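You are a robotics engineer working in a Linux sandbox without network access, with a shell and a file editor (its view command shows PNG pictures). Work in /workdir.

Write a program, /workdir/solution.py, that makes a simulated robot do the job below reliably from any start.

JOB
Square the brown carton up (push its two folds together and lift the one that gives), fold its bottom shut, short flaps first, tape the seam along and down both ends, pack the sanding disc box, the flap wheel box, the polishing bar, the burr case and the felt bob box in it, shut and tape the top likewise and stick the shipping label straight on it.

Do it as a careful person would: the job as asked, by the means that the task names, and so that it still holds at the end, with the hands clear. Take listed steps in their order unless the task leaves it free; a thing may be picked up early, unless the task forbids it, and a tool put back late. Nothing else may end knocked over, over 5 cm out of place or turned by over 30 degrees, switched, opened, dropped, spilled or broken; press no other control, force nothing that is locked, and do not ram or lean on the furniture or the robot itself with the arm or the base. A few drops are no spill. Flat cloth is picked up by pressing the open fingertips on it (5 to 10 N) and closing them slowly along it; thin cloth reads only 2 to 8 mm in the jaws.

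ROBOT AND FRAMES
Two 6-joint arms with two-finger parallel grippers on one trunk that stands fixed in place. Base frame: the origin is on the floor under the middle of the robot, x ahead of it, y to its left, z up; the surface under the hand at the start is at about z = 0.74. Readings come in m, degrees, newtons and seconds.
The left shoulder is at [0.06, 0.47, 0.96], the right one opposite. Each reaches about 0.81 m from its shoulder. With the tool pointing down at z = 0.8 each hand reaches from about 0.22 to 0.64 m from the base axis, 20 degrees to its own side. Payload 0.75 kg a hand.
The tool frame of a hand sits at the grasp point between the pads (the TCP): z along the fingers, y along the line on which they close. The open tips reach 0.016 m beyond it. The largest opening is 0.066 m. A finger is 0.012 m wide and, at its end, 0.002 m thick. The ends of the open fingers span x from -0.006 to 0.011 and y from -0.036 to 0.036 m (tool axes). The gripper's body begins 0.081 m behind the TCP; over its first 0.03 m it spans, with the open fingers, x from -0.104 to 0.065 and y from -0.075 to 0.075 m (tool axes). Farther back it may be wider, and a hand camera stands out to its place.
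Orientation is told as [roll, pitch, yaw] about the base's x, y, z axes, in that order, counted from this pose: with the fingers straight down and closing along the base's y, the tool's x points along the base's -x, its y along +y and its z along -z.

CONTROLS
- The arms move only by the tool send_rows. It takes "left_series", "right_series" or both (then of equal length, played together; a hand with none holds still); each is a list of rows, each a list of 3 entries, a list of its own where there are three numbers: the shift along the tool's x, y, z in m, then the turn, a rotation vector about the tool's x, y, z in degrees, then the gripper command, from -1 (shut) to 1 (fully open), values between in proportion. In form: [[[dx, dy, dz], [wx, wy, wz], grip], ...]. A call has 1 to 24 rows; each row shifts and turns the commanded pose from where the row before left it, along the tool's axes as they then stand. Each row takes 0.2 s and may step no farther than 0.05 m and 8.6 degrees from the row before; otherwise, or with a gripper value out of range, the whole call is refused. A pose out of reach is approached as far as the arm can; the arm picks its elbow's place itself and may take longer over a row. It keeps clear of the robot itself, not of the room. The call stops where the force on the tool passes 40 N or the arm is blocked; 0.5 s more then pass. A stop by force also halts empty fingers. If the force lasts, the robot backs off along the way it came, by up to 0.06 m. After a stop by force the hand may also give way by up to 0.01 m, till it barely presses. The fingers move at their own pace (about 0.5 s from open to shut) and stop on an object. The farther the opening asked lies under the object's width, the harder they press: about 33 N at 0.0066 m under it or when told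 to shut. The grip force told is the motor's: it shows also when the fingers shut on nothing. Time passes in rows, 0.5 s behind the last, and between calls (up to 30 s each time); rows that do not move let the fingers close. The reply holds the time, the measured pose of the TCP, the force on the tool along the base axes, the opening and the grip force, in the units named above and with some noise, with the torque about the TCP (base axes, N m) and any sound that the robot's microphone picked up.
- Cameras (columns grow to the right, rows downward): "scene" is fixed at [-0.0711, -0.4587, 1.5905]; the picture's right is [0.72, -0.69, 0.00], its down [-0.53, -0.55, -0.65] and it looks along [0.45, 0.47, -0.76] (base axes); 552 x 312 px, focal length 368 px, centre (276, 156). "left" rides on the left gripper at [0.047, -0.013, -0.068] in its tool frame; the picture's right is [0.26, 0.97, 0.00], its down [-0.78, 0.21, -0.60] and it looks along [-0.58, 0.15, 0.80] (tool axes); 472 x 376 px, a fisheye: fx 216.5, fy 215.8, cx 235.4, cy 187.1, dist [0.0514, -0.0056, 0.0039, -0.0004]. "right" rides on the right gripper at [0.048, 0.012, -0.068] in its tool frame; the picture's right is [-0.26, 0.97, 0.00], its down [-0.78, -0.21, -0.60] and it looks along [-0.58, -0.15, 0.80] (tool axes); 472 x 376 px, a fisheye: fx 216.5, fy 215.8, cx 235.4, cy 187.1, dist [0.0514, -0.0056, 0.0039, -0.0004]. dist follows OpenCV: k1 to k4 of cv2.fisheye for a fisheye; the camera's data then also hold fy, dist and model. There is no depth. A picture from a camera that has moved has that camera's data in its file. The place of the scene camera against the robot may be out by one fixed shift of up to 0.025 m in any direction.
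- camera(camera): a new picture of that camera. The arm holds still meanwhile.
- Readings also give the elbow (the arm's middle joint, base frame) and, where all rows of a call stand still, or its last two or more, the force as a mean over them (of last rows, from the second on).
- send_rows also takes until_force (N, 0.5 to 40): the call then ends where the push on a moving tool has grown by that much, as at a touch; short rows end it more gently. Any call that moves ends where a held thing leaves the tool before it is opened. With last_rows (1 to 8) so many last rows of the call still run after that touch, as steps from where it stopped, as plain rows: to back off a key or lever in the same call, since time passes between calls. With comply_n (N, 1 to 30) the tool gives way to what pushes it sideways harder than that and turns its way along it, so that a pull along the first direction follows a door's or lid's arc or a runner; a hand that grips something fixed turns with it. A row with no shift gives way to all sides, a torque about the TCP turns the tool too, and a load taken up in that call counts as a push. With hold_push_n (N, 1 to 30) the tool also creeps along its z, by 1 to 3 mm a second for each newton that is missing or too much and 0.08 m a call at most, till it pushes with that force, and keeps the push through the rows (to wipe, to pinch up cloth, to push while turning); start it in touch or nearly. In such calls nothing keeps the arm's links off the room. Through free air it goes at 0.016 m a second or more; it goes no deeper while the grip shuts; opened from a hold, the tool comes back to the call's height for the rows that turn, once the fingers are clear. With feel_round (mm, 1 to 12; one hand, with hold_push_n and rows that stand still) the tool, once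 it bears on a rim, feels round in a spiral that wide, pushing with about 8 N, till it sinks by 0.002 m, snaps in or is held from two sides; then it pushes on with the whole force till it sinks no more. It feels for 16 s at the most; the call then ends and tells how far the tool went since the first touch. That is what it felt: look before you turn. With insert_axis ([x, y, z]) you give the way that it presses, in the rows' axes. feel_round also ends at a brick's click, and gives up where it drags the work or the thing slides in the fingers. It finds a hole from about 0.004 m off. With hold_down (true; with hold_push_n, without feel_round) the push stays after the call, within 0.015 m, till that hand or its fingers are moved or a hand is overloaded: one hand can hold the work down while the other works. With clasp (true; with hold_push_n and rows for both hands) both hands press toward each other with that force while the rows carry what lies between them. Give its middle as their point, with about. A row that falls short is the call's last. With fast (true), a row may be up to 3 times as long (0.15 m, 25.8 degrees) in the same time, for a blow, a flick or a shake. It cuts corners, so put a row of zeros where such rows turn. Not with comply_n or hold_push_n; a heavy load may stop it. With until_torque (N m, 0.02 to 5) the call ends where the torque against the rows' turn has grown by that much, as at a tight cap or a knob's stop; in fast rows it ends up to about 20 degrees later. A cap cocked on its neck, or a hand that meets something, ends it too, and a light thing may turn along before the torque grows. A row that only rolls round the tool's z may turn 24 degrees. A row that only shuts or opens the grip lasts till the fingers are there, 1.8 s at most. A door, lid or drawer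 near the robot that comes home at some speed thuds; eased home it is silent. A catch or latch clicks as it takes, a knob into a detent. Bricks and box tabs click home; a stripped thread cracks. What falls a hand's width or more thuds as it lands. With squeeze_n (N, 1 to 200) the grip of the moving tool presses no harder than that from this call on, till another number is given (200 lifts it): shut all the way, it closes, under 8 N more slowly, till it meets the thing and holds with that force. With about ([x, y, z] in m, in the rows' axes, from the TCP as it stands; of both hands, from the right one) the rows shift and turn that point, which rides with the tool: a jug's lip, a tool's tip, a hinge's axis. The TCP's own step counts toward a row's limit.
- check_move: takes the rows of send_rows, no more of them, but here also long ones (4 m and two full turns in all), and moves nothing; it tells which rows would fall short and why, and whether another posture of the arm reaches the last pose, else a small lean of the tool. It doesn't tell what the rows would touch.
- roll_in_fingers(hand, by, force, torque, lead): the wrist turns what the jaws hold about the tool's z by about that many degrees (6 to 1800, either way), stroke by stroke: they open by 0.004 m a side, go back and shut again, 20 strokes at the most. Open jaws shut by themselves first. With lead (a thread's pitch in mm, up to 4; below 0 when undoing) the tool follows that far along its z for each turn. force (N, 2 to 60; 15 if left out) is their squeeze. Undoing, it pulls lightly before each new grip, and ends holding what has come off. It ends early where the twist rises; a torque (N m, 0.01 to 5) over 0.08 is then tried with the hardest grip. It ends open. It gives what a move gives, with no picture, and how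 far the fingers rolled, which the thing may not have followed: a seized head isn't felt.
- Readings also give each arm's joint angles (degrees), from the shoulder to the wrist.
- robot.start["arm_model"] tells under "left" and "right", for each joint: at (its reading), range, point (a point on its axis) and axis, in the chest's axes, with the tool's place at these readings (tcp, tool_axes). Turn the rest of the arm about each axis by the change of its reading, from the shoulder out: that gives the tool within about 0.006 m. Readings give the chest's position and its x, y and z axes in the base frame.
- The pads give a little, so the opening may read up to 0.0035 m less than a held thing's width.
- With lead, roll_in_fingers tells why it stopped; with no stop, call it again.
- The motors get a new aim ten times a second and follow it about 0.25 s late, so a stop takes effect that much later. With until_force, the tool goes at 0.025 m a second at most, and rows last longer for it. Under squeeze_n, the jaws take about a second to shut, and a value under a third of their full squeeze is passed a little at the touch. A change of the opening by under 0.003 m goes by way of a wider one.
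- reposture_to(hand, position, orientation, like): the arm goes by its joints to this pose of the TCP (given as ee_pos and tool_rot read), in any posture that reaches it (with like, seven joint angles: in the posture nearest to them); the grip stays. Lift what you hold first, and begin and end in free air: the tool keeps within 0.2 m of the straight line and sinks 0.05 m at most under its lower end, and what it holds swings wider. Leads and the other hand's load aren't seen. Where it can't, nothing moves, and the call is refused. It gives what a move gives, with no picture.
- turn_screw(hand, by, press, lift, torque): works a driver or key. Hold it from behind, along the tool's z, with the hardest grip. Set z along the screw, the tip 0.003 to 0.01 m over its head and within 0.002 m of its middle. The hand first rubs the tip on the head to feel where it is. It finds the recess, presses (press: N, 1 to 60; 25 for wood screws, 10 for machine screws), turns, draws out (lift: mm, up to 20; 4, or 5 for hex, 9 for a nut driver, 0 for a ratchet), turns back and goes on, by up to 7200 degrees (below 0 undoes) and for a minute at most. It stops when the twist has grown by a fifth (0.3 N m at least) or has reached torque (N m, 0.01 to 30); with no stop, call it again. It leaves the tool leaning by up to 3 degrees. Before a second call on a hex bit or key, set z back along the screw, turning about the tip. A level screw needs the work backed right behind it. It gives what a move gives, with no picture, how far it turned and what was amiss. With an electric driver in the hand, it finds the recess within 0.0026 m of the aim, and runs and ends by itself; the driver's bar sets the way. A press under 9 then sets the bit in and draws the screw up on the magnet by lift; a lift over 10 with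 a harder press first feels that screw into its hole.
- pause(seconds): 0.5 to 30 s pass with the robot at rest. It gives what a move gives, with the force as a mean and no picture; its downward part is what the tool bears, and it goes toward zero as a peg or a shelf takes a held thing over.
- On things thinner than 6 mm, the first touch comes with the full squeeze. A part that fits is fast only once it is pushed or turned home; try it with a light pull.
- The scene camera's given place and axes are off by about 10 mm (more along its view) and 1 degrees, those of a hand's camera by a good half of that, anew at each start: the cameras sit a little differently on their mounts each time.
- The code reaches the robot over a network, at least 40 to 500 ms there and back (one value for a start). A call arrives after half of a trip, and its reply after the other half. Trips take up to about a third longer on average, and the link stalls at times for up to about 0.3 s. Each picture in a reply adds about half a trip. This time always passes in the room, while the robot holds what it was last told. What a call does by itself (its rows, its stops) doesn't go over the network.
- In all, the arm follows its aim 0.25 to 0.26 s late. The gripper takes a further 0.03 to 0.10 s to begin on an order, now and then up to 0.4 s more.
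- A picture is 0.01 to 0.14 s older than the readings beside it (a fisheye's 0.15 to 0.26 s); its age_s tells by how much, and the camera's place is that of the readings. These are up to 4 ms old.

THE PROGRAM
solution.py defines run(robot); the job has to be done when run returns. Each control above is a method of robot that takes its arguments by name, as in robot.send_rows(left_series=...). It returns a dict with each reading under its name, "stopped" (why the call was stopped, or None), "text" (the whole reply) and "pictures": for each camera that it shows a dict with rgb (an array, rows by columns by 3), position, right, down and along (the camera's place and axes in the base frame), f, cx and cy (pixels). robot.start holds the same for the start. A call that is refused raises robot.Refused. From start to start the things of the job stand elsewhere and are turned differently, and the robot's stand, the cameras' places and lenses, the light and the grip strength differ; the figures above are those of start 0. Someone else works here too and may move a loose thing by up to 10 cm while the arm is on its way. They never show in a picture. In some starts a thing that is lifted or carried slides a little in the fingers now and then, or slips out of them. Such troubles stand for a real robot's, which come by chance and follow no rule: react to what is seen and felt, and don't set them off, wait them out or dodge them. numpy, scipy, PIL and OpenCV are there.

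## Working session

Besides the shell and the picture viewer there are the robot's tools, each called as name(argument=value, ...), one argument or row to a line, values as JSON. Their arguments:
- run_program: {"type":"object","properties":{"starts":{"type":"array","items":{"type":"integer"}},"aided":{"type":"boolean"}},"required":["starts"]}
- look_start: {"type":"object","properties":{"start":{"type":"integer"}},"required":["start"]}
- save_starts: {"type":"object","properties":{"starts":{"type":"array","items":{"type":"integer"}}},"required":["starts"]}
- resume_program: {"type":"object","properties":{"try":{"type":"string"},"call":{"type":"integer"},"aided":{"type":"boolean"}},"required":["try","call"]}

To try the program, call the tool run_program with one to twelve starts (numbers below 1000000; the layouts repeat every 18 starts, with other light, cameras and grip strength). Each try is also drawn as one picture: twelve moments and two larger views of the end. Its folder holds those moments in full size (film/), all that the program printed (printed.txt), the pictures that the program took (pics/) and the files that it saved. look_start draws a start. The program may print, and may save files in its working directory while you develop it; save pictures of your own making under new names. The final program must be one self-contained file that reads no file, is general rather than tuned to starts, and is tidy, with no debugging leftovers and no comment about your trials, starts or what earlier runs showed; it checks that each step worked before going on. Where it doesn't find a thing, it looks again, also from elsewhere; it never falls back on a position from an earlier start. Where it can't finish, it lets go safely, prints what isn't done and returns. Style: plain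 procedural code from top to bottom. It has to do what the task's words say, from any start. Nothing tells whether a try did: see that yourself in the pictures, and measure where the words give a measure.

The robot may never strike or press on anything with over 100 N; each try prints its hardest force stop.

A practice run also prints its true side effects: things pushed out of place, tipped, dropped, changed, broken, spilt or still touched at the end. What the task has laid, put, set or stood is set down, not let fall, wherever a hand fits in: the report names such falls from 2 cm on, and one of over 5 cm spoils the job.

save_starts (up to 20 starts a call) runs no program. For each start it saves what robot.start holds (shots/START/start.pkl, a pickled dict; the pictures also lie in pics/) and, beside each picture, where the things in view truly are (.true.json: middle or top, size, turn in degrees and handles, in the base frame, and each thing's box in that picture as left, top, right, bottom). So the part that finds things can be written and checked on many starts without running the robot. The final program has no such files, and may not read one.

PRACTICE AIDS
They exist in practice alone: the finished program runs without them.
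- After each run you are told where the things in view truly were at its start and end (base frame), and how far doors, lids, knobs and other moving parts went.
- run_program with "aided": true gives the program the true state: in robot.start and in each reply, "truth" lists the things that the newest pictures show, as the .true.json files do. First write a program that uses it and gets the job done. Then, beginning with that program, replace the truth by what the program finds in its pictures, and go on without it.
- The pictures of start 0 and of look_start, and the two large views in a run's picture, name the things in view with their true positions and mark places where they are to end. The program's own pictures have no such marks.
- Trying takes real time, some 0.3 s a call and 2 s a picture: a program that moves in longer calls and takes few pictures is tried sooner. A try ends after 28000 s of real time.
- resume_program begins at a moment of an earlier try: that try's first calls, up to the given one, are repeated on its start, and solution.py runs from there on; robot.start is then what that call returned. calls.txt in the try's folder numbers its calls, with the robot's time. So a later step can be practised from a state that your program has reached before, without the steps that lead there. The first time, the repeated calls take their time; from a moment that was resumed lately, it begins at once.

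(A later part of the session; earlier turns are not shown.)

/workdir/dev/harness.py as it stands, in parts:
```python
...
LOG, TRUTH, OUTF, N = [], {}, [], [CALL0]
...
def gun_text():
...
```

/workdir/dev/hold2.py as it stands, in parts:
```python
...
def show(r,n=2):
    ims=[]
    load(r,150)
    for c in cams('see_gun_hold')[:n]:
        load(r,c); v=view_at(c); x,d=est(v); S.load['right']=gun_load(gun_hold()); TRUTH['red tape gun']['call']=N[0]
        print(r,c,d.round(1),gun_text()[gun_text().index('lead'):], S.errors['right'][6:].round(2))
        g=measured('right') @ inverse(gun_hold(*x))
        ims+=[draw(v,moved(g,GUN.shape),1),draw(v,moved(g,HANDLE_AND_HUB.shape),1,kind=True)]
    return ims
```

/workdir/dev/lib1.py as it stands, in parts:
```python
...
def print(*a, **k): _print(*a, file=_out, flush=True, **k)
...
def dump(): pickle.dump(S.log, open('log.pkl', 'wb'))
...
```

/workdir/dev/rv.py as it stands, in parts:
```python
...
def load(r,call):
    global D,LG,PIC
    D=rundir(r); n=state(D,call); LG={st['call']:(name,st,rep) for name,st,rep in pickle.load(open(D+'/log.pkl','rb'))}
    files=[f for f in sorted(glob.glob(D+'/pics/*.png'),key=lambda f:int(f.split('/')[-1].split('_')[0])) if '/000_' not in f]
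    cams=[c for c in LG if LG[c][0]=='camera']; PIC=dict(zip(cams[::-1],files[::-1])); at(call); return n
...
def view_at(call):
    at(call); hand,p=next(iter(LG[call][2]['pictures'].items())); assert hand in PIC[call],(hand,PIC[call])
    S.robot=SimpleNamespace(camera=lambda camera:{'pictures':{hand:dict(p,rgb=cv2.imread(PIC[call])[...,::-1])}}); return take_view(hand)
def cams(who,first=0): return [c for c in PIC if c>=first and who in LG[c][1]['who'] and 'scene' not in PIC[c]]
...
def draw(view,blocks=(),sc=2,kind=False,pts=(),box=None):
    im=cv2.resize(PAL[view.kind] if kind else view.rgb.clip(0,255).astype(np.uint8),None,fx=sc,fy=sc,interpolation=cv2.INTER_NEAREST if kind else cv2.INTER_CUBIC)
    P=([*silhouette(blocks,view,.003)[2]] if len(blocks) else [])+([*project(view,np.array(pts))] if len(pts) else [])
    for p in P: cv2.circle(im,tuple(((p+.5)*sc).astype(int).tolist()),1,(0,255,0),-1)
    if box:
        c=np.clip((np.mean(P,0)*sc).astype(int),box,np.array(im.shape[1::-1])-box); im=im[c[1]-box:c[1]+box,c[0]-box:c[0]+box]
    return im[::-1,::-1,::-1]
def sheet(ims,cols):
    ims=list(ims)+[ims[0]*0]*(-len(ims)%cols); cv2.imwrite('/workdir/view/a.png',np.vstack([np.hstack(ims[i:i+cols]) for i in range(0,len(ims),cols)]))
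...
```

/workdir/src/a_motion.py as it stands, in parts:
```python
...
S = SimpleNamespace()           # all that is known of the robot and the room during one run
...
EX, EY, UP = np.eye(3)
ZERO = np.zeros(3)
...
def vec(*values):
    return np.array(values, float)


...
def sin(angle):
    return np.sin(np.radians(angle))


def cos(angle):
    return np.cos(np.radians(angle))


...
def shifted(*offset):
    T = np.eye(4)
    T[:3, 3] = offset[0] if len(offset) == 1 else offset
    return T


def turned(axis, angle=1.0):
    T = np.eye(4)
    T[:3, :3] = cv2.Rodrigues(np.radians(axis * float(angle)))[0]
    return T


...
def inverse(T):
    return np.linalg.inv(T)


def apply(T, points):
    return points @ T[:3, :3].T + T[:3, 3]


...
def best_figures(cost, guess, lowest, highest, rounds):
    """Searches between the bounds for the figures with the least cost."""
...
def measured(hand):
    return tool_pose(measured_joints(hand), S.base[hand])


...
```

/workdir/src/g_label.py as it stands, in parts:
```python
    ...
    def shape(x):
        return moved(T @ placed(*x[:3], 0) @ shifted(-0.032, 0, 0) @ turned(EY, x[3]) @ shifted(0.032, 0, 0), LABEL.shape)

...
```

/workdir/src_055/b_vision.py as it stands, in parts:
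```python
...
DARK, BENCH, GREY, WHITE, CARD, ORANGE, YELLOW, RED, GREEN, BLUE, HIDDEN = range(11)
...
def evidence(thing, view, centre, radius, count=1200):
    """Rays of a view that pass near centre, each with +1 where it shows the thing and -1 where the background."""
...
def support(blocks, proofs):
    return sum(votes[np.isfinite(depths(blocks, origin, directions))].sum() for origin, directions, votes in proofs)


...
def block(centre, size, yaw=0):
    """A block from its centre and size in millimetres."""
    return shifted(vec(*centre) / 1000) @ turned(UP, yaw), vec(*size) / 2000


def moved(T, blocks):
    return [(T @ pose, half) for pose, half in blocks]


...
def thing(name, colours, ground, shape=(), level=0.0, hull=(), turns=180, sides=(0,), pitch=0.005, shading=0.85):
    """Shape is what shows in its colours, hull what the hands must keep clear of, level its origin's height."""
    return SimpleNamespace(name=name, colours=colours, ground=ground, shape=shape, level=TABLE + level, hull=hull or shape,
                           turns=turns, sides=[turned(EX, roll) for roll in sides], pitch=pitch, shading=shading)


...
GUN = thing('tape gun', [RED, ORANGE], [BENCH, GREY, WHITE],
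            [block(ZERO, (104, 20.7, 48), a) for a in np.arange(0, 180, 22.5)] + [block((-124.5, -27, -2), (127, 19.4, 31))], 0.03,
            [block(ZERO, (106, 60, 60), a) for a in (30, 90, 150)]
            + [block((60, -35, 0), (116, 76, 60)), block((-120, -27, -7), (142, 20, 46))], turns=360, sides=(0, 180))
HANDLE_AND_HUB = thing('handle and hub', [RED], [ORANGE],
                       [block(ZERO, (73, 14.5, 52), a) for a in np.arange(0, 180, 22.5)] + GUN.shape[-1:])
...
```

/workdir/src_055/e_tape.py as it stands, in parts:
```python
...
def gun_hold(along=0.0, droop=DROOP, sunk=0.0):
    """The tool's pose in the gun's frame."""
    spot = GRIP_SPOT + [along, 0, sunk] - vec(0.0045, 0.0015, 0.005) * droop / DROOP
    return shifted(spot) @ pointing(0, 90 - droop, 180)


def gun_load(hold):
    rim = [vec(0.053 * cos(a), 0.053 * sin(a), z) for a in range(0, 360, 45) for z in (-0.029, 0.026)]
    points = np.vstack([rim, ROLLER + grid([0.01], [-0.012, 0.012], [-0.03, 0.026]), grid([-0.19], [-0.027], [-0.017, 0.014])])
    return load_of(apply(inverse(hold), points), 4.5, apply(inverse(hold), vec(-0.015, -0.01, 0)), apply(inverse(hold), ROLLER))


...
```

View /workdir/view/a.png

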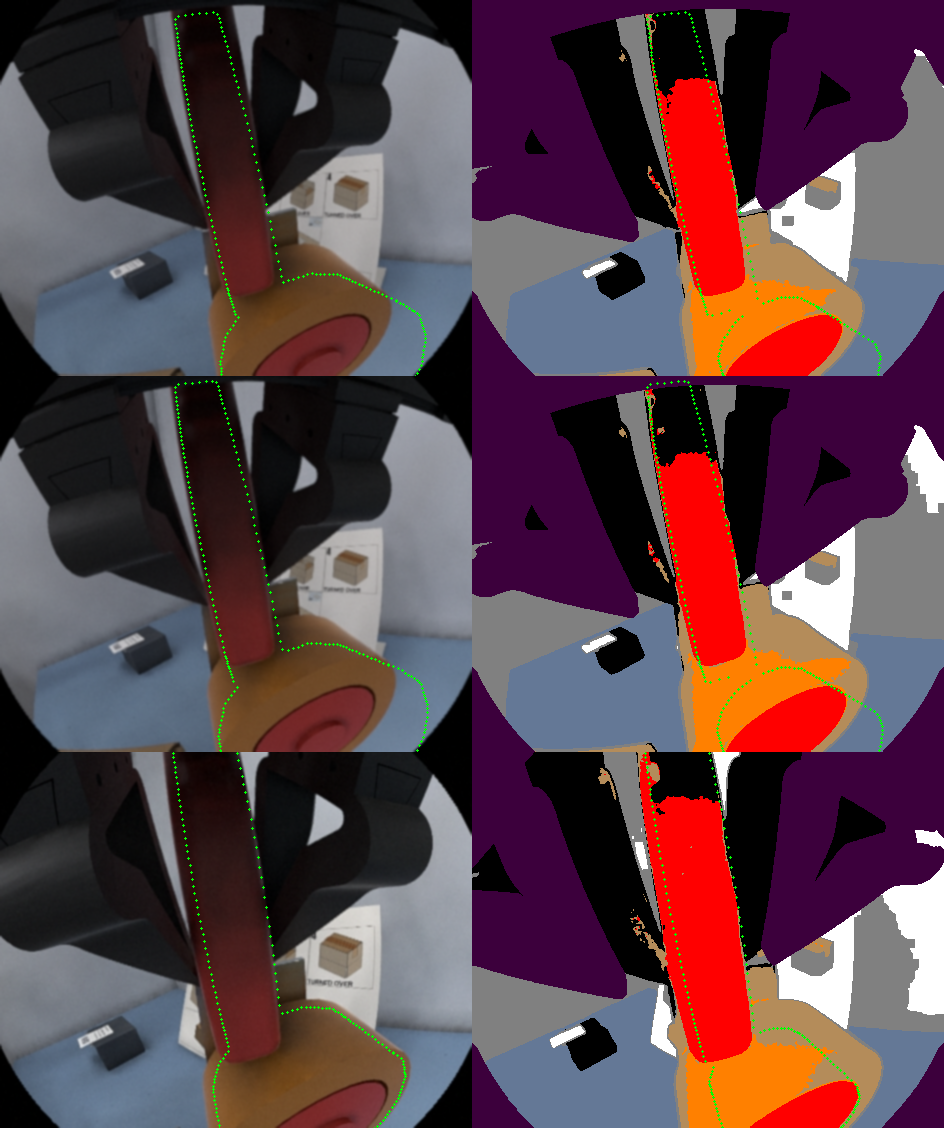

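```bash
cd /workdir && cat src/b_vision.py
```

```text
# ---------------------------------------------------------------- seeing

DARK, BENCH, GREY, WHITE, CARD, ORANGE, YELLOW, RED, GREEN, BLUE, HIDDEN = range(11)
CORNERS = grid([-1, 1], [-1, 1], [-1, 1])
EDGES = np.array([(a, b) for a in CORNERS for b in CORNERS if (b >= a).all() and (b - a).sum() == 2])


def tints(rgb):
    """How much warmer and how much greener than grey the pixels are."""
    r, g, b = np.moveaxis(np.log(rgb + 6), -1, 0)
    return r - b, g - (r + b) / 2


def camera_pose(picture):
    u, _, vt = np.linalg.svd(np.column_stack([picture['right'], picture['down'], picture['along']]))
    T = shifted(picture['position'])
    T[:3, :3] = u @ vt
    return T


def bent(angle, lens):
    return angle * np.polyval(np.r_[lens['dist'][::-1], 1], angle ** 2)


def set_up_camera(hand):
    """The camera's mount, and a white balance that gives the blue bench a standard colour."""
    start = S.robot.start
    picture, model = start['pictures'][hand], start['arm_model'][hand]
    tool = shifted(np.add(model['tcp'], start['chest position']))
    tool[:3, :3] = np.transpose(model['tool_axes'])
    mount = inverse(tool) @ camera_pose(picture)
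    S.mount[hand] = shifted(mount[:3, 3]) @ turned(rotation_of(mount))
    S.lens[hand] = {key: picture[key] for key in ('f', 'fy', 'cx', 'cy', 'dist')}


def balance(rgb):
    warm, green = tints(rgb)
    bench = (warm < -0.12) & (warm > -0.55) & (np.abs(green) < 0.07) & (rgb[..., 2] > 60)
    if not bench.any():
        return np.ones(3)
    bench &= np.abs(warm - np.percentile(warm[bench], 30)) < 0.06
    return vec(100, 118, 140) / np.median(rgb[bench], axis=0)


def eye(hand, q, errors):
    """The true pose of a hand's camera at these joint readings."""
    tool = tool_pose(q + errors[:6], SHOULDER[hand] + errors[6:9])
    return tool @ shifted(errors[9:12]) @ S.mount[hand] @ turned(errors[12:15])


def take_view(hand):
    picture = S.robot.camera(camera=hand)['pictures'][hand]
    rgb = cv2.GaussianBlur(picture['rgb'].astype(np.float32), (0, 0), 0.8)
    if hand not in S.gain:
        S.gain[hand] = balance(rgb).astype(np.float32)
    rgb *= S.gain[hand]
    (warm, green), bright = tints(rgb), rgb.max(-1)
    kind = np.select([bright < 28, green < -0.22, (green > 0.33) & (warm > 0.8), green > 0.3, warm < -0.68, warm > 0.85,
                      warm > 0.28, bright < 75, warm < -0.19, rgb.min(-1) > 150],
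                     [DARK, RED, YELLOW, GREEN, BLUE, ORANGE, CARD, DARK, BENCH, WHITE], GREY).astype(np.uint8)
    for printed in (BLUE, WHITE):
        kind[cv2.morphologyEx((kind == printed).astype(np.uint8), cv2.MORPH_CLOSE, np.ones((9, 9))) > 0] = printed
    kind[S.fingers.get(hand, False)] = HIDDEN
    q = joints_for(hand, shifted(S.base[hand] - SHOULDER[hand]) @ camera_pose(picture) @ inverse(S.mount[hand]),
                   np.sign(S.q[hand][4]))
    return SimpleNamespace(hand=hand, rgb=rgb, kind=kind, q=q, pose=eye(hand, q, S.errors[hand]))


def project(view, points):
    lens = S.lens[view.hand]
    p = (points - view.pose[:3, 3]) @ view.pose[:3, :3]
    aside = norm(p[..., :2]) + 1e-12
    scale = bent(np.minimum(np.arctan2(aside, p[..., 2]), 1.8), lens) / aside
    return p[..., :2] * scale[..., None] * [lens['f'], lens['fy']] + [lens['cx'], lens['cy']]


def rays(view, pixels):
    lens = S.lens[view.hand]
    p = (pixels - vec(lens['cx'], lens['cy'])) / [lens['f'], lens['fy']]
    angles = np.linspace(0, 1.8, 300)
    angle = np.interp(norm(p), bent(angles, lens), angles)[..., None]
    return np.concatenate([unit(p) * np.sin(angle), np.cos(angle)], -1) @ view.pose[:3, :3].T


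def on_level(view, pixels, z):
    """Where the rays of these pixels come down to height z."""
    d = rays(view, pixels)
    return view.pose[:3, 3] + d * ((z - view.pose[2, 3]) / np.minimum(d[..., 2:], -1e-3))


def sample(image, pixels, order=0):
    return ndimage.map_coordinates(image, [pixels[..., 1], pixels[..., 0]], order=order, cval=HIDDEN)


def depths(blocks, origin, directions):
    """How far each ray runs before it meets one of the blocks."""
    out = np.full(len(directions), np.inf)
    for T, half in blocks:
        slope = 1 / (T[:3, :3].T @ directions.T + 1e-12)
        middle, span = ((T[:3, 3] - origin) @ T[:3, :3])[:, None] * slope, half[:, None] * np.abs(slope)
        enter, leave = (middle - span).max(0), (middle + span).min(0)
        out = np.where((enter < leave) & (enter > 0), np.minimum(out, enter), out)
    return out


def points_on(blocks, which, local):
    T = np.array([T for T, _ in blocks])[which]
    return np.einsum('nij,nj->ni', T[:, :3, :3], local) + T[:, :3, 3]


def silhouette(blocks, view, pitch):
    """Points on the outline of the blocks as the view sees it: their block, place on it, pixel and outward normal."""
    which, local, ahead = [], [], []
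    for k, (_, half) in enumerate(blocks):
        for a, b in EDGES * half:
            count = round(norm(b - a) / pitch)
            which += [k] * count
            local.append(a + (b - a) * (np.arange(count)[:, None] + 0.5) / max(count, 1))
            ahead.append(local[-1] + unit(b - a) * 0.001)
    which, local, origin = np.array(which), np.vstack(local), view.pose[:3, 3]
    points, ahead = points_on(blocks, which, local), points_on(blocks, which, np.vstack(ahead))
    aside = unit(np.cross(ahead - points, points - origin))
    free = [np.isinf(depths(blocks, origin, points + aside * d - origin)) for d in (1e-5, 0.005, -1e-5, -0.005)]
    side = 1.0 * (free[0] & free[1]) - (free[2] & free[3])
    keep = side != 0
    pixels = project(view, points[keep])
    normals = unit(project(view, ahead[keep]) - pixels)[:, ::-1] * [1, -1]
    outward = project(view, (points + aside * side[:, None] * 0.001)[keep]) - pixels
    return which[keep], local[keep], pixels, normals * np.sign((normals * outward).sum(1))[:, None]


def match_edges(thing, blocks, view, reach):
    """Pairs points of the outline with the nearest place where the thing's colours give way to the background."""
    which, local, pixels, normals = silhouette(blocks, view, thing.pitch)
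    offsets = np.arange(-reach - 3, reach + 3.01, 0.25)
    across = pixels[:, None] + normals[:, None] * offsets[:, None]
    kind = sample(view.kind, across)
    inside, outside = np.isin(kind, thing.colours), np.isin(kind, thing.ground)
    rgb = np.stack([sample(view.rgb[..., c], across, 1) for c in range(3)], -1)
    rgb -= thing.shading * rgb.mean(-1, keepdims=True)
    strength = norm(rgb[:, 15:-9] - rgb[:, 9:-15]) * inside[:, 2:-22] * outside[:, 24:]
    offsets = offsets[12:-12]
    peak = offsets[(strength / (1 + (offsets / (reach + 3)) ** 2)).argmax(1)]
    weights = strength ** 4 * (np.abs(offsets - peak[:, None]) <= 1.5)
    found = strength.max(1) > 5
    offset = (weights @ offsets)[found] / weights.sum(1)[found]
    return SimpleNamespace(view=view, which=which[found], local=local[found], normals=normals[found],
                           pixels=pixels[found] + normals[found] * offset[:, None])


def edge_errors(blocks, matches):
    return np.concatenate([((project(m.view, points_on(blocks, m.which, m.local)) - m.pixels) * m.normals).sum(1) for m in matches])


def improve(errors, x, guess, spread, tolerance):
    """A few steps of robust least squares from x, which is believed to lie within spread of guess."""
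    free = np.flatnonzero(spread)
    now = errors(x)
    J = np.column_stack([(errors(x + 0.001 * spread[i] * np.eye(len(x))[i]) - now) / 0.001 for i in free])
    step = np.zeros(len(free))
    for _ in range(6):
        weights = 0.3 / (1 + ((now + J @ step) / tolerance) ** 2) / max(1, tolerance) ** 2
        step = -np.linalg.solve(J.T * weights @ J + np.eye(len(free)), J.T @ (weights * now) + (x - guess)[free] / spread[free])
    x = x.copy()
    x[free] += step * spread[free]
    return x


def fit_edges(thing, shape, x, guess, spread, views, reaches=(10, 6, 3, 2)):
    """The figures x for which the outline of the blocks shape(x) lies best on the edges in the views."""
    for reach in reaches:
        matches = [match_edges(thing, shape(x), view, reach) for view in views]
        x = improve(lambda y: edge_errors(shape(y), matches), x, guess, spread, reach / 3)
    return x


def evidence(thing, view, centre, radius, count=1200):
    """Rays of a view that pass near centre, each with +1 where it shows the thing and -1 where the background."""
    towards = centre - view.pose[:3, 3]
    step = max(1, int(400 * min(1.0, radius / norm(towards)) / math.sqrt(count)))
    kind = view.kind[::step, ::step]
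    votes = 1.0 * np.isin(kind, thing.colours) - np.isin(kind, thing.ground)
    directions = rays(view, np.argwhere(votes)[:, ::-1] * step)
    near = (norm(np.cross(directions, towards)) < radius) & (directions @ towards > 0)
    return view.pose[:3, 3], directions[near], votes[votes != 0][near]


def support(blocks, proofs):
    return sum(votes[np.isfinite(depths(blocks, origin, directions))].sum() for origin, directions, votes in proofs)


def agreement(thing, blocks, views):
    """The share of the outline that the views bear out, of what they show of it, and that length in metres."""
    good = bad = 0
    for view in views:
        _, _, pixels, normals = silhouette(blocks, view, thing.pitch)
        inner, outer = sample(view.kind, pixels - 3 * normals), sample(view.kind, pixels + 3.5 * normals)
        good += (np.isin(inner, thing.colours) & np.isin(outer, thing.ground)).sum()
        bad += (np.isin(inner, thing.ground) | np.isin(outer, thing.colours)).sum()
    return good / max(1, good + bad), good * thing.pitch


# ---------------------------------------------------------------- the things

def block(centre, size, yaw=0):
    """A block from its centre and size in millimetres."""
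    return shifted(vec(*centre) / 1000) @ turned(UP, yaw), vec(*size) / 2000


def moved(T, blocks):
    return [(T @ pose, half) for pose, half in blocks]


def corners_of(blocks):
    return np.vstack([apply(T, CORNERS * half) for T, half in blocks])


def thing(name, colours, ground, shape=(), level=0.0, hull=(), turns=180, sides=(0,), pitch=0.005, shading=0.85):
    """Shape is what shows in its colours, hull what the hands must keep clear of, level its origin's height."""
    return SimpleNamespace(name=name, colours=colours, ground=ground, shape=shape, level=TABLE + level, hull=hull or shape,
                           turns=turns, sides=[turned(EX, roll) for roll in sides], pitch=pitch, shading=shading)


def item(name, colours, size, slot, ground=(BENCH, CARD), shading=0.85):
    it = thing(name, colours, ground, [block(ZERO, size)], size[2] / 2000, shading=shading)
    it.size, it.slot = vec(*size) / 1000, vec(*slot) / 1000
    return it


ITEMS = [item('sanding disc box', [RED], (56, 56, 38), (75, 36)),
         item('flap wheel box', [YELLOW], (90, 46, 36), (-55, -40)),
         item('polishing bar', [GREEN], (100, 36, 26), (50, -42)),
         item('burr case', [BLUE], (80, 45, 22), (-1, 37)),
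         item('felt bob box', [WHITE, GREY], (54, 44, 34), (-76, 38), shading=0.6)]
LABEL = thing('label', [WHITE], [DARK, BENCH, GREY], [block(ZERO, (90, 60, 0.2))], 0.075,
              [block((38, 0, -38), (124, 126, 80)), block(ZERO, (106, 76, 16))], shading=0)
GUN = thing('tape gun', [RED, ORANGE], [BENCH, GREY, WHITE],
            [block(ZERO, (104, 20.7, 48), a) for a in np.arange(0, 180, 22.5)] + [block((-124.5, -27, -2), (127, 19.4, 31))], 0.03,
            [block(ZERO, (106, 60, 60), a) for a in (30, 90, 150)]
            + [block((60, -35, 0), (116, 76, 60)), block((-120, -27, -7), (142, 20, 46))], turns=360, sides=(0, 180))
HANDLE_AND_HUB = thing('handle and hub', [RED], [ORANGE],
                       [block(ZERO, (73, 14.5, 52), a) for a in np.arange(0, 180, 22.5)] + GUN.shape[-1:])
CARTON = thing('carton', [CARD], [BENCH, GREY, WHITE], pitch=0.008)
HALF_LENGTH, HALF_WIDTH, BOARD = 0.11, 0.075, 0.0035
LONG_HINGE, SHORT_HINGE, LONG_FLAP, SHORT_FLAP = 0.0485, 0.044, 0.0753, 0.0772
LID, FLOOR = LONG_HINGE + BOARD, 0.001 - SHORT_HINGE

# The carton's figures: x, y, yaw, how far it is out of square, the angles of its upper and lower flaps,
# and its roll: 90 when it lies with the upper flaps toward the robot.
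SHEAR, UPPER, SHORT, LONG, LOWER, ROLL = 3, slice(4, 8), slice(4, 6), slice(6, 8), slice(8, 12), 12


def wall_frames(shear):
    """For the walls at +x, -x, +y and -y: a frame on the middle of the inner face, with y pointing out of the carton."""
    end = shifted(HALF_LENGTH, 0, 0) @ turned(UP, -90 - shear)
    side = shifted(HALF_WIDTH * sin(shear), HALF_WIDTH * cos(shear), 0)
    return [end, turned(UP, 180) @ end, side, turned(UP, 180) @ side]


def level_frame(box):
    """An upright frame at the carton's middle."""
    standing = LID if box[LOWER].mean() > 45 else LONG_HINGE + LONG_FLAP
    return placed(*box[:3], TABLE + (BOARD + HALF_WIDTH * cos(box[SHEAR]) if box[ROLL] else standing))


def carton_blocks(box):
    """Walls and flaps. The flaps' angles count inward from straight, in the order of the walls."""
    pose, blocks = level_frame(box) @ turned(EX, box[ROLL]), []
    for k, wall in enumerate(wall_frames(box[SHEAR])):
        half, hinge, length = (HALF_WIDTH, SHORT_HINGE, SHORT_FLAP) if k < 2 else (HALF_LENGTH, LONG_HINGE, LONG_FLAP)
        blocks.append((pose @ wall @ shifted(0, BOARD / 2, 0), vec(half, BOARD / 2, hinge)))
        for end, angle in ((1, box[UPPER][k]), (-1, box[LOWER][k])):
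            flap = pose @ wall @ shifted(0, 0, end * hinge) @ turned(EX, end * angle) @ shifted(0, BOARD / 2, end * length / 2)
            blocks.append((flap, vec(half - 0.003, BOARD / 2, length / 2)))
    return blocks


def carton_hull(box):
    T = level_frame(box)
    points = apply(inverse(T), corners_of(carton_blocks(box)))
    return T @ shifted((points.max(0) + points.min(0)) / 2), (points.max(0) - points.min(0)) / 2


def changed(box, part, values):
    box = box.copy()
    box[part] = values
    return box


FLAT = vec(0, 0, 0, 88, *np.zeros(8), 90)
FLAT_BLOCKS = carton_blocks(FLAT)


def flat_carton(x):
    return moved(placed(x[0], x[1], x[2], 0), FLAT_BLOCKS)


def flat_slab(x):
    return [(placed(x[0], x[1], x[2], TABLE + 0.007), vec(0.185, 0.123, 0.004))]
```

```bash
cd /workdir && cat > dev/hold3.py <<'E'
ROLL_ = thing('roll', [RED, ORANGE, CARD], [BENCH, GREY, WHITE], GUN.shape[:-1])
HUB_ = thing('hub', [RED], [ORANGE, CARD], HANDLE_AND_HUB.shape[:-1])
def est(view):
    G=measured('right') @ inverse(gun_hold())
    proofs = [(it, evidence(it, view, G[:3,3], r, 3000)) for it,r in ((ROLL_,0.075), (HUB_,0.06))]
    def lack(y):
        return np.square(y / 0.003).sum() - sum(support(moved(G@shifted(y), it.shape+GUN.shape[-1:]*0), [proof]) for it, proof in proofs)
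    x, _ = best_figures(lack, ZERO, [-.03]*3, [.03]*3, 15)
    return x*1000
out=[]
for d in sorted(glob.glob('/workdir/runs/05[345]_start*')):
    r=d.split('/')[-1].replace('start','').lstrip('0')
    try: load(r,150)
    except Exception as e: continue
    cs=cams('see_gun_hold'); cs=cs if len(cs)<=3 else [cs[0],cs[len(cs)//2],cs[-1]]
    for c in cs:
        load(r,c); v=view_at(c); x=est(v); S.load['right']=gun_load(gun_hold()); TRUTH['red tape gun']['call']=N[0]; t=gun_text()
        print(r,c,x.round().astype(int),t[t.index('tilt'):t.index(' M')],t[:t.index(' aim')].replace('  ',' '),flush=True)
E
timeout 570 python dev/rv.py dev/hold3.py > dev/hold3.txt; wc -l dev/hold3.txt; cat dev/hold3.txt | sed 's/pry[^ ]* //; s/\[ */[/g; s/  */ /g' | cut -c1-110
```

```text
79 dev/hold3.txt
53_1 434 [-30 -30 30] tilt 85 droop+0.7 c[4 2 0] roller[205 40 409] meas[204 34 411]
53_1 182 [-29 -30 30] tilt 85 droop+0.9 c[7 2 0] roller[210 64 338] meas[207 55 341]
53_10 437 [1 -3 -3] tilt 84 droop+1.4 c[4 1 -2] roller[208 43 406] meas[207 38 412]
53_10 176 [1 -4 -4] tilt 84 droop+2.1 c[1 2 -4] roller[251 67 333] meas[253 63 342]
53_13 471 [-2 -3 6] tilt 83 droop-0.7 c[0 2 3] roller[292 12 340] meas[293 6 335]
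53_13 308 [1 -7 -1] tilt 85 droop+0.6 c[1 -1 0] roller[297 3 338] meas[296 2 340]
53_13 171 [0 -7 -1] tilt 85 droop+0.9 c[2 -2 -1] roller[296 1 338] meas[293 3 341]
53_15 294 [-30 -30 28] tilt 84 droop+1.8 c[4 -1 -2] roller[304 -4 331] meas[301 -7 338]
53_15 254 [-30 -30 28] tilt 84 droop+1.6 c[6 0 -1] roller[304 -7 333] meas[299 -11 339]
53_15 202 [10 -6 -2] tilt 84 droop+2.2 c[6 0 -3] roller[304 -7 330] meas[300 -9 338]
53_3 229 [4 -5 2] tilt 86 droop-0.2 c[1 -1 2] roller[262 41 345] meas[260 42 343]
53_3 181 [6 -7 -3] tilt 84 droop+1.9 c[2 0 -3] roller[258 70 334] meas[258 69 342]
53_4 467 [-29 -28 29] tilt 85 droop+0.5 c[2 -1 1] roller[220 41 410] meas[218 37 410]
53_4 215 [-30 -30 29] tilt 87 droop-1.5 c[1 -1 5] roller[229 89 346] meas[229 85 338]
53_4 170 [-29 -30 29] tilt 87 droop-1.0 c[-1 0 5] roller[225 81 347] meas[226 79 340]
53_5 220 [24 -30 30] tilt 87 droop-0.8 c[-5 0 3] roller[302 -8 348] meas[306 -4 343]
53_5 177 [30 26 29] tilt 85 droop+0.6 c[-2 0 -1] roller[304 -7 340] meas[306 -5 342]
53_6 484 [-27 -29 28] tilt 87 droop-0.8 c[0 1 2] roller[258 20 415] meas[259 16 411]
53_6 232 [-28 -30 30] tilt 87 droop-0.8 c[2 2 3] roller[259 88 347] meas[258 85 342]
53_7 601 [-30 -30 29] tilt 86 droop+0.4 c[-2 0 0] roller[213 32 414] meas[215 33 415]
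53_7 302 [24 -30 29] tilt 84 droop+1.6 c[-4 2 -3] roller[233 52 331] meas[238 52 337]
53_7 254 [24 -30 30] tilt 85 droop+0.9 c[-2 3 -1] roller[242 113 334] meas[247 109 337]
53_9 234 [-30 -30 30] tilt 86 droop-0.3 c[1 2 2] roller[301 6 341] meas[302 3 338]
53_9 195 [-30 -30 30] tilt 86 droop+0.3 c[-1 2 2] roller[295 28 341] meas[297 24 340]
54_12 461 [2 -2 -7] tilt -3 droop+2.2 c[2 -3 -3] roller[-135 4 63] meas[-137 -4 65]
54_12 221 [0 -3 -1] tilt -2 droop+0.3 c[-1 -4 -1] roller[158 5 43] meas[160 4 42]
54_12 176 [1 -3 -3] tilt -3 droop+1.0 c[0 -2 -2] roller[156 9 42] meas[157 4 42]
54_13 276 [1 -8 -30] tilt 4 droop-3.3 c[2 -5 7] roller[-147 -18 -10] meas[-136 -3 4]
54_13 219 [0 -2 -28] tilt 0 droop-1.1 c[2 3 6] roller[163 -6 38] meas[157 3 42]
54_13 170 [0 -2 -28] tilt 0 droop-0.8 c[2 2 5] roller[162 -5 40] meas[158 1 44]
54_15 559 [3 -4 1] tilt -3 droop-0.1 c[3 1 2] roller[-139 3 64] meas[-142 4 65]
54_15 440 [5 -4 -7] tilt -2 droop+2.5 c[7 1 -6] roller[-139 1 62] meas[-143 -12 66]
54_15 173 [2 -4 0] tilt -2 droop+0.6 c[1 -2 -1] roller[155 4 40] meas[157 1 42]
54_16 213 [5 -1 -2] tilt -2 droop-0.1 c[6 3 -3] roller[-130 2 63] meas[-137 -1 64]
54_16 204 [4 -2 -4] tilt -3 droop+1.0 c[5 2 -1] roller[161 4 35] meas[159 0 40]
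54_17 444 [2 -5 1] tilt -2 droop-0.7 c[4 0 3] roller[-137 -3 60] meas[-140 1 63]
54_17 186 [-1 -5 0] tilt -3 droop-0.1 c[1 0 0] roller[-137 0 63] meas[-139 -1 64]
54_17 177 [1 -4 -3] tilt -3 droop+0.9 c[1 -4 0] roller[151 6 40] meas[157 4 40]
54_2 354 [9 -5 -6] tilt -1 droop+1.0 c[11 -2 -5] roller[-136 -1 59] meas[-143 -9 67]
54_2 253 [5 -2 -4] tilt -3 droop-0.2 c[6 -1 -2] roller[-135 -1 63] meas[-140 -3 66]
54_2 179 [4 -3 -8] tilt -4 droop+2.9 c[3 -3 -5] roller[158 14 41] meas[159 2 44]
54_3 187 [2 -7 -29] tilt -2 droop-4.7 c[2 -5 5] roller[-142 -5 -5] meas[-135 11 6]
54_3 184 [-20 -29 9] tilt -1 droop-1.6 c[2 -2 2] roller[-136 -2 61] meas[-137 4 63]
54_3 175 [-22 -30 10] tilt -2 droop+0.1 c[1 -2 1] roller[151 2 42] meas[155 3 42]
54_5 276 [-2 -2 5] tilt -1 droop-3.2 c[-1 -5 6] roller[-138 -5 57] meas[-135 8 61]
54_5 220 [-2 -2 -3] tilt -3 droop+0.9 c[-3 -5 2] roller[156 1 45] meas[160 1 42]
54_5 173 [-4 -2 -2] tilt -2 droop+0.6 c[-4 -3 3] roller[157 -1 42] meas[160 0 38]
54_8 572 [3 -2 1] tilt -1 droop-1.2 c[3 1 3] roller[-133 -3 62] meas[-134 2 64]
54_8 487 [-3 -2 2] tilt 0 droop-0.5 c[1 1 2] roller[153 1 40] meas[151 4 41]
54_8 167 [-5 -1 4] tilt 1 droop-1.7 c[1 5 5] roller[159 -7 42] meas[152 1 43]
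54_9 293 [3 -8 -30] tilt -1 droop-2.9 c[1 -6 6] roller[-147 -8 -12] meas[-131 4 5]
54_9 240 [-4 -6 -6] tilt 0 droop-1.1 c[-1 0 3] roller[-132 -5 58] meas[-132 0 58]
54_9 181 [-3 -6 -6] tilt -3 droop+0.9 c[1 -1 -4] roller[155 7 42] meas[156 1 43]
55_11 415 [3 -5 -4] tilt -4 droop+1.3 c[4 -2 -1] roller[152 10 40] meas[154 6 43]
55_11 161 [1 -3 -3] tilt -3 droop+0.4 c[1 -3 0] roller[154 5 39] meas[156 4 40]
55_13 255 [0 -3 -28] tilt -3 droop-0.9 c[3 1 4] roller[160 -1 41] meas[158 5 44]
55_13 208 [-21 -25 5] tilt -2 droop-1.2 c[2 0 6] roller[154 -3 41] meas[155 6 43]
55_13 168 [0 -3 -30] tilt -2 droop-0.8 c[3 0 4] roller[157 -2 41] meas[158 4 44]
55_14 407 [-2 -7 0] tilt -3 droop+0.2 c[4 -1 0] roller[154 6 37] meas[155 5 41]
55_14 178 [1 -5 -1] tilt -3 droop+0.9 c[2 -2 -2] roller[157 5 36] meas[158 1 38]
55_16 484 [-2 -5 -1] tilt -3 droop-0.0 c[2 0 2] roller[159 1 37] meas[159 4 39]
55_16 245 [2 -3 -3] tilt -4 droop+0.5 c[4 1 0] roller[158 3 39] meas[158 2 42]
55_2 839 [6 -1 -6] tilt -5 droop+2.0 c[4 -2 -3] roller[157 12 40] meas[159 4 44]
55_2 391 [4 -3 -11] tilt -6 droop+3.8 c[3 -3 -8] roller[158 18 39] meas[160 1 41]
55_2 170 [-1 -2 -4] tilt -5 droop+1.3 c[-1 -1 -2] roller[159 8 44] meas[158 2 43]
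55_3 421 [-3 -7 -2] tilt -3 droop+0.4 c[1 -3 2] roller[155 3 42] meas[158 4 43]
55_3 196 [-20 -26 9] tilt -2 droop+0.1 c[0 -2 1] roller[154 2 41] meas[155 3 41]
55_3 170 [-1 -9 -30] tilt -13 droop+10.5 c[-1 -2 -45] roller[150 69 46] meas[154 1 39]
55_30 427 [-2 -2 -3] tilt -4 droop+1.1 c[-3 -2 0] roller[157 6 47] meas[157 4 44]
55_30 184 [-3 -6 -2] tilt -3 droop+0.8 c[-1 -3 0] roller[155 4 42] meas[156 2 42]
55_33 476 [2 -8 -1] tilt -5 droop+0.4 c[9 0 -1] roller[155 8 34] meas[156 6 43]
55_33 212 [4 -3 -3] tilt -5 droop+0.4 c[6 -1 -2] roller[154 8 36] meas[156 4 41]
55_33 178 [5 -4 -21] tilt -8 droop+5.9 c[8 -2 -15] roller[152 31 38] meas[158 3 42]
55_5 268 [0 -2 0] tilt -3 droop+0.1 c[-1 -2 5] roller[160 -4 43] meas[160 0 42]
55_5 221 [1 -3 -2] tilt -3 droop+0.6 c[-1 -3 3] roller[156 -2 43] meas[158 -1 42]
55_5 174 [1 -2 -1] tilt -3 droop+0.6 c[-1 -5 2] roller[155 0 41] meas[159 1 40]
55_9 534 [0 -1 -29] tilt -5 droop-0.9 c[0 -1 3] roller[157 5 42] meas[159 10 43]
55_9 439 [-24 -24 11] tilt 0 droop-1.4 c[-1 1 3] roller[165 -4 41] meas[159 3 42]
55_9 187 [-4 -5 -2] tilt -3 droop+0.9 c[-1 -2 -3] roller[157 7 42] meas[159 2 40]
```

```bash
cd /workdir && cat > dev/hold4.py <<'E'
import re
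out=[]
for l in open('/workdir/dev/hold3.txt'):
    r,c=l.split()[:2]; c=int(c)
    if r[:2]=='53' or re.search(r'roller\[ *-',l): continue
    load(r,c); v=view_at(c); S.load['right']=gun_load(gun_hold()); TRUTH['red tape gun']['call']=N[0]; t=gun_text()
    f=lambda k:vec(*re.search(k+r'\[([^\]]*)\]',t)[1].split())
    out.append((r,c,v,dict(S.lens),measured('right'),f(' c'),f('roller')-f('meas'),float(re.search(r'droop(\S+)',t)[1]),float(re.search(r'tilt (\S+)',t)[1])))
pickle.dump(out,open('/workdir/dev/holds.pkl','wb'))
E
python dev/rv.py dev/hold4.py
cat > dev/hold5.py <<'E'
HUB_ = thing('hub', [RED], [ORANGE, CARD], HANDLE_AND_HUB.shape[:-1])
ROLL_ = thing('roll', [RED, ORANGE, CARD], [BENCH, GREY, WHITE], GUN.shape[:-1])
rows=[]
for r,c,view,S.lens,M,cc,dy,droop,tilt in pickle.load(open('/workdir/dev/holds.pkl','rb')):
    S.random=np.random.default_rng(0)
    G=M@inverse(gun_hold())
    def slip(y): return shifted(y[0]-0.19,y[2],0)@turned(EY,y[1])@shifted(0.19,0,0)
    spread=vec(.004,1.5,.003)
    res=[]
    for things in ([HUB_],[HUB_,GUN]):
        proofs=[(it,evidence(it,view,apply(G,vec(0,.03,.02)),.04,3000)) for it in things]
        x,_=best_figures(lambda y:np.square(y/spread).sum()*3-sum(support(moved(G@slip(y),it.shape[:8]),[p]) for it,p in proofs),ZERO,-spread*[7,5,3],spread*[7,10,3],15)
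        res.append(x*[1000,1,1000])
    rows.append(np.r_[res[0],res[1],-dy[2],dy[1],droop])
    print(r,c,*[q.round(1) for q in res],'true along %d y %d droop %.1f'%tuple(rows[-1][6:]))
R=np.array(rows); R=R[np.abs(R[:,7])<35]
for k in (0,3):
    for name,t in (('along',R[:,6]),('y',R[:,7]),('droop',R[:,8])):
        A=np.c_[R[:,k:k+3],np.ones(len(R))]; w=np.linalg.lstsq(A,t,rcond=None)[0]; print(k,name,w.round(2),'sd',t.std().round(1),'res',(t-A@w).std().round(1),np.abs(t-A@w).max().round(1))
E
python dev/rv.py dev/hold5.py | sed 's/\[ */[/g; s/  */ /g'
```

```text
54_12 221 [7.1 -0. -6.6] [7.5 -0.1 -6.4] true along -1 y 1 droop 0.3
54_12 176 [8.6 0.6 -8.1] [8.6 0.7 -8. ] true along 0 y 5 droop 1.0
54_13 219 [-12.3 14.2 -6.3] [10.5 -1.3 -8.1] true along 4 y -9 droop -1.1
54_13 170 [-11.5 14.2 -6.9] [10.6 -1.6 -9. ] true along 4 y -6 droop -0.8
54_15 173 [8.2 0.2 -5.8] [8.7 0.2 -6.4] true along 2 y 3 droop 0.6
54_16 204 [9.9 0.8 -6.2] [9.9 0.5 -7.9] true along 5 y 4 droop 1.0
54_17 177 [6.2 0.6 -7.9] [10. 1.1 -7. ] true along 0 y 2 droop 0.9
54_2 179 [6. 2.3 -4.6] [5.3 2.1 -6.1] true along 3 y 12 droop 2.9
54_3 175 [20.7 -7.5 -4.7] [20.9 -7.5 -4.6] true along 0 y -1 droop 0.1
54_5 220 [3.3 0.5 -6.4] [2.1 0.8 -3.2] true along -3 y 0 droop 0.9
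54_5 173 [2.5 0.8 -3.8] [-0.7 0.4 -5.2] true along -4 y -1 droop 0.6
54_8 487 [6. 0.1 0.3] [2.2 -0.2 -1.2] true along 1 y -3 droop -0.5
54_8 167 [3.8 -0.9 -0.3] [-4.2 -1.4 -2.1] true along 1 y -8 droop -1.7
54_9 181 [13.3 -1. -8.9] [12.6 0.4 -7.5] true along 1 y 6 droop 0.9
55_11 415 [10. 1. -8.7] [9.9 0.8 -8.9] true along 3 y 4 droop 1.3
55_11 161 [8.3 0.3 -6.3] [8. 0.1 -8.3] true along 1 y 1 droop 0.4
55_13 255 [-11.5 14.5 -4.5] [16.2 -0.6 -8.7] true along 3 y -6 droop -0.9
55_13 208 [-11.2 14.4 -5.7] [17.3 -7.2 -8.2] true along 2 y -9 droop -1.2
55_13 168 [-9.1 14.5 -6.7] [14.3 -0.5 -8.8] true along 3 y -6 droop -0.8
55_14 407 [21.2 -6.9 -6.5] [12.3 -0.5 -8.7] true along 4 y 1 droop 0.2
55_14 178 [10.2 0.1 -8.8] [10.9 0.2 -8.3] true along 2 y 4 droop 0.9
55_16 484 [7.4 0.2 -6.5] [6.4 0.2 -7.2] true along 2 y -3 droop -0.0
55_16 245 [9.1 0.6 -7.9] [9.5 0.8 -6.8] true along 3 y 1 droop 0.5
55_2 839 [6.7 1.2 -6.5] [7.6 1.3 -6.1] true along 4 y 8 droop 2.0
55_2 391 [7.3 3.1 -6.1] [5.8 2.9 -6.5] true along 2 y 17 droop 3.8
55_2 170 [3.9 1.3 -3.5] [4.9 1.5 -3. ] true along -1 y 6 droop 1.3
55_3 421 [20.8 -7.4 -6.9] [14.9 0.2 -8.3] true along 1 y -1 droop 0.4
55_3 196 [19.6 -7.5 -4.3] [15.5 -0.3 -8.2] true along 0 y -1 droop 0.1
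55_3 170 [-9.7 13.3 -9. ] [-7.8 13.5 -8.9] true along -7 y 68 droop 10.5
55_30 427 [6.4 0.8 -6.7] [7.5 0.6 -6.8] true along -3 y 2 droop 1.1
55_30 184 [8.7 0.4 -8. ] [11. 0.5 -7.3] true along 0 y 2 droop 0.8
55_33 476 [17.9 0.9 -8.7] [20.1 1.2 -7.2] true along 9 y 2 droop 0.4
55_33 212 [13.7 0.9 -8.9] [13.7 0.8 -8.4] true along 5 y 4 droop 0.4
55_33 178 [11.2 6.3 -6.2] [9.4 6. -7. ] true along 4 y 28 droop 5.9
55_5 268 [4.4 -0.2 -5.7] [6.5 -0. -5.3] true along -1 y -4 droop 0.1
55_5 221 [11.4 0.8 -5.2] [6.9 0.2 -7.1] true along -1 y -1 droop 0.6
55_5 174 [7.4 0.6 -4. ] [5.7 0.4 -5. ] true along -1 y -1 droop 0.6
55_9 534 [-13.6 14.1 -7.6] [10.7 -1.2 -7.3] true along 1 y -5 droop -0.9
55_9 439 [-12.3 14.2 -7.3] [8.9 -1.4 -8. ] true along 1 y -7 droop -1.4
55_9 187 [20.5 -7.5 -4.5] [10.8 -0.2 -8.7] true along -2 y 5 droop 0.9
0 along [0.47 0.79 0.02 -3.17] sd 2.5 res 1.8 3.8
0 y [1.09 1.23 0.11 -7.58] sd 7.0 res 5.5 16.4
0 droop [0.19 0.21 0.02 -0.96] sd 1.4 res 1.2 3.5
3 along [0.27 0.37 -0.06 -1.63] sd 2.5 res 2.1 4.2
3 y [0.53 2.75 0.82 1.82] sd 7.0 res 4.6 10.6
3 droop [0.09 0.53 0.15 0.79] sd 1.4 res 0.9 2.2
```

```bash
cd /workdir && cat > dev/hold6.py <<'E'
HUB_ = thing('hub', [RED], [ORANGE, CARD], HANDLE_AND_HUB.shape[:-1])
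ims=[]
for r,c,view,S.lens,M,cc,dy,droop,tilt in pickle.load(open('/workdir/dev/holds.pkl','rb')):
    if (r,c) not in [('55_13',208),('54_3',175),('55_9',187),('54_8',167),('55_33',178),('55_2',391)]: continue
    G=M@inverse(gun_hold())@shifted(-dy[2]/1000-.19,0,0)@turned(EY,droop-.6)@shifted(.19,0,0)
    ring=[apply(G,vec(R*cos(a),R*sin(a),z)) for a in range(0,360,6) for R,z in ((.0365,.026),(.053,.024))]
    ims.append(draw(view,(),1,pts=ring)[170:,100:])
sheet(ims,3)
E
python dev/rv.py dev/hold6.py
```

```text
(no output)
```

View /workdir/view/a.png

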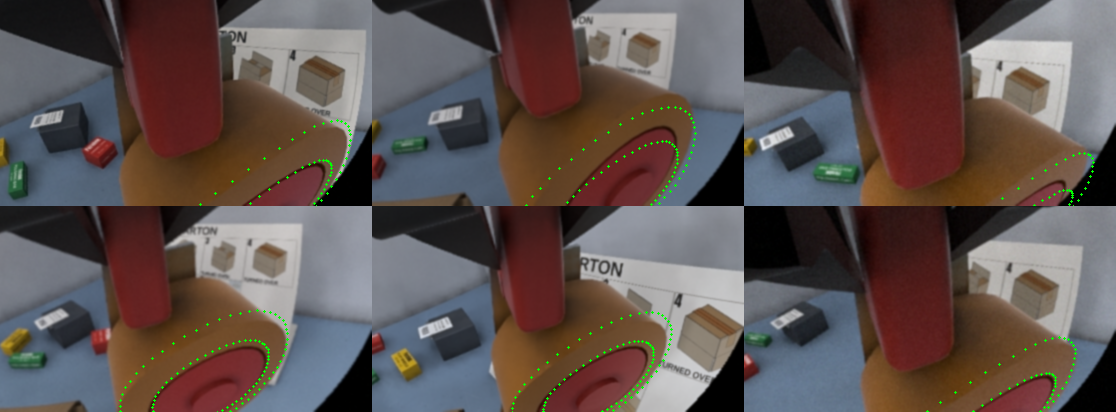

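```bash
cd /workdir && grep -n HANDLE_AND_HUB src/*.py | cut -c1-80; cat > dev/hold5.py <<'E'
HUB_ = thing('hub', [RED], [ORANGE, CARD], [block((0, 0, 26), (73, 14.5, 1), a) for a in np.arange(0, 180, 22.5)]+GUN.shape[-1:])
rows=[]
for r,c,view,S.lens,M,cc,dy,droop,tilt in pickle.load(open('/workdir/dev/holds.pkl','rb')):
    S.random=np.random.default_rng(0)
    G=M@inverse(gun_hold())
    def slip(y): return shifted(y[0]-0.19,y[2],0)@turned(EY,y[1])@shifted(0.19,0,0)
    spread=vec(.004,1.5,.002)
    res=[]
    for things in ([HUB_],[HUB_,GUN]):
        proofs=[(it,evidence(it,view,apply(G,vec(0,.025,.026)),.045,3000)) for it in things]
        x,_=best_figures(lambda y:np.square(y/spread).sum()*3-sum(support(moved(G@slip(y),it.shape),[p]) for it,p in proofs),ZERO,-spread*[7,5,3],spread*[7,10,3],15)
        res.append(x*[1000,1,1000])
    rows.append(np.r_[res[0],res[1],-dy[2],dy[1],droop])
    print(r,c,*[q.round(1) for q in res],'| %d %d %.1f'%tuple(rows[-1][6:]))
R=np.array(rows); R=R[np.abs(R[:,7])<35]
for k in (0,3):
    for name,t,cols in (('along',R[:,6],[0]),('y',R[:,7],[1]),('droop',R[:,8],[1])):
        A=np.c_[R[:,[k+c for c in cols]],np.ones(len(R))]; w=np.linalg.lstsq(A,t,rcond=None)[0]; print(k,name,w.round(2),'sd',t.std().round(1),'res',(t-A@w).std().round(1),np.abs(t-A@w).max().round(1))
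E
python dev/rv.py dev/hold5.py | sed 's/\[ */[/g; s/  */ /g'
```

```text
src/b_vision.py:243:HANDLE_AND_HUB = thing('handle and hub', [RED], [ORANGE],
src/e_tape.py:146:    proofs = [(it, evidence(it, view, spot, 0.055, 8000)) for 
54_12 221 [5.2 0.8 0.7] [4.8 0.7 0. ] | -1 1 0.3
54_12 176 [6. 1.5 -0.1] [6.1 1.5 -0. ] | 0 5 1.0
54_13 219 [0.6 -0.5 1.5] [1.3 -0.3 1. ] | 4 -9 -1.1
54_13 170 [-0.6 -0.7 0.5] [2.2 -0.1 0.8] | 4 -6 -0.8
54_15 173 [6.4 0.9 -1. ] [6.9 1.1 -0.3] | 2 3 0.6
54_16 204 [8.3 1.6 -0.3] [8.7 1.6 -0.4] | 5 4 1.0
54_17 177 [5.2 1.4 -2.5] [6.6 1.8 -1.1] | 0 2 0.9
54_2 179 [8.7 3.1 -0.5] [8.4 3.1 -0.9] | 3 12 2.9
54_3 175 [5.6 0.5 -0.5] [6.6 0.6 0.3] | 0 -1 0.1
54_5 220 [1.2 1.2 -1.1] [1.3 1.3 -0.6] | -3 0 0.9
54_5 173 [-0.2 1. -0.5] [0. 1.1 -0.1] | -4 -1 0.6
54_8 487 [2. 0.5 3.3] [2.1 0.6 3.3] | 1 -3 -0.5
54_8 167 [1.5 -0.3 4.9] [-0.4 -0.5 3.9] | 1 -8 -1.7
54_9 181 [6.5 1.3 0.1] [7.4 1.5 1.2] | 1 6 0.9
55_11 415 [6.8 1.7 -2.9] [7. 1.8 -2.6] | 3 4 1.3
55_11 161 [4.7 1.2 -1.4] [5. 1.3 -1.2] | 1 1 0.4
55_13 255 [4.3 0.2 0.9] [2.4 -0.2 -0.2] | 3 -6 -0.9
55_13 208 [0.8 -0.4 -0.1] [1.8 -0.3 0.5] | 2 -9 -1.2
55_13 168 [4.4 0.2 -0.6] [4.6 0.1 0.7] | 3 -6 -0.8
55_14 407 [6.4 0.6 -1.8] [6.9 0.7 -1.4] | 4 1 0.2
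55_14 178 [7.6 1.3 -0.6] [7.8 1.4 -0.6] | 2 4 0.9
55_16 484 [3.6 0.9 -1. ] [3.6 0.9 -1. ] | 2 -3 -0.0
55_16 245 [6. 1.6 -0.8] [5.4 1.4 -1.2] | 3 1 0.5
55_2 839 [9.1 2. -0.8] [9.9 2.3 -0.4] | 4 8 2.0
55_2 391 [9. 3.9 -1. ] [9.3 3.9 -0.6] | 2 17 3.8
55_2 170 [4.1 1.9 0.3] [4.5 2. 0.4] | -1 6 1.3
55_3 421 [6.3 1. 0.4] [5.8 0.9 -0.3] | 1 -1 0.4
55_3 196 [4.6 0.7 -0.2] [5.7 0.9 0.6] | 0 -1 0.1
55_3 170 [5.2 -5.1 2.3] [-6.1 14.2 -5.1] | -7 68 10.5
55_30 427 [1.7 1.4 0. ] [1.6 1.4 0.2] | -3 2 1.1
55_30 184 [4.8 1.6 0.5] [4.8 1.6 0.6] | 0 2 0.8
55_33 476 [11.6 1.4 -1.8] [13.5 1.9 -0.9] | 9 2 0.4
55_33 212 [8.6 1.6 -0.5] [9. 1.8 -0.1] | 5 4 0.4
55_33 178 [10.6 6.6 -2.7] [11.7 6.6 -1.5] | 4 28 5.9
55_5 268 [6. 0.9 1.2] [6.1 0.9 1.4] | -1 -4 0.1
55_5 221 [5.5 1.3 0.2] [5. 1.1 -0.2] | -1 -1 0.6
55_5 174 [5.9 1.1 0.2] [5.2 1. -0.3] | -1 -1 0.6
55_9 534 [4.1 -0.2 1.1] [4.5 -0.2 1.5] | 1 -5 -0.9
55_9 439 [1.7 -0.8 2. ] [3.3 -0.5 3. ] | 1 -7 -1.4
55_9 187 [4.1 0.9 1.5] [3.7 0.8 0.8] | -2 5 0.9
0 along [0.45 -0.91] sd 2.5 res 2.2 5.2
0 y [5.21 -4.85] sd 7.0 res 2.1 5.2
0 droop [1.05 -0.66] sd 1.4 res 0.3 0.7
3 along [0.48 -1.23] sd 2.5 res 2.1 4.6
3 y [5.26 -5.24] sd 7.0 res 1.9 5.8
3 droop [1.06 -0.74] sd 1.4 res 0.3 0.8
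```

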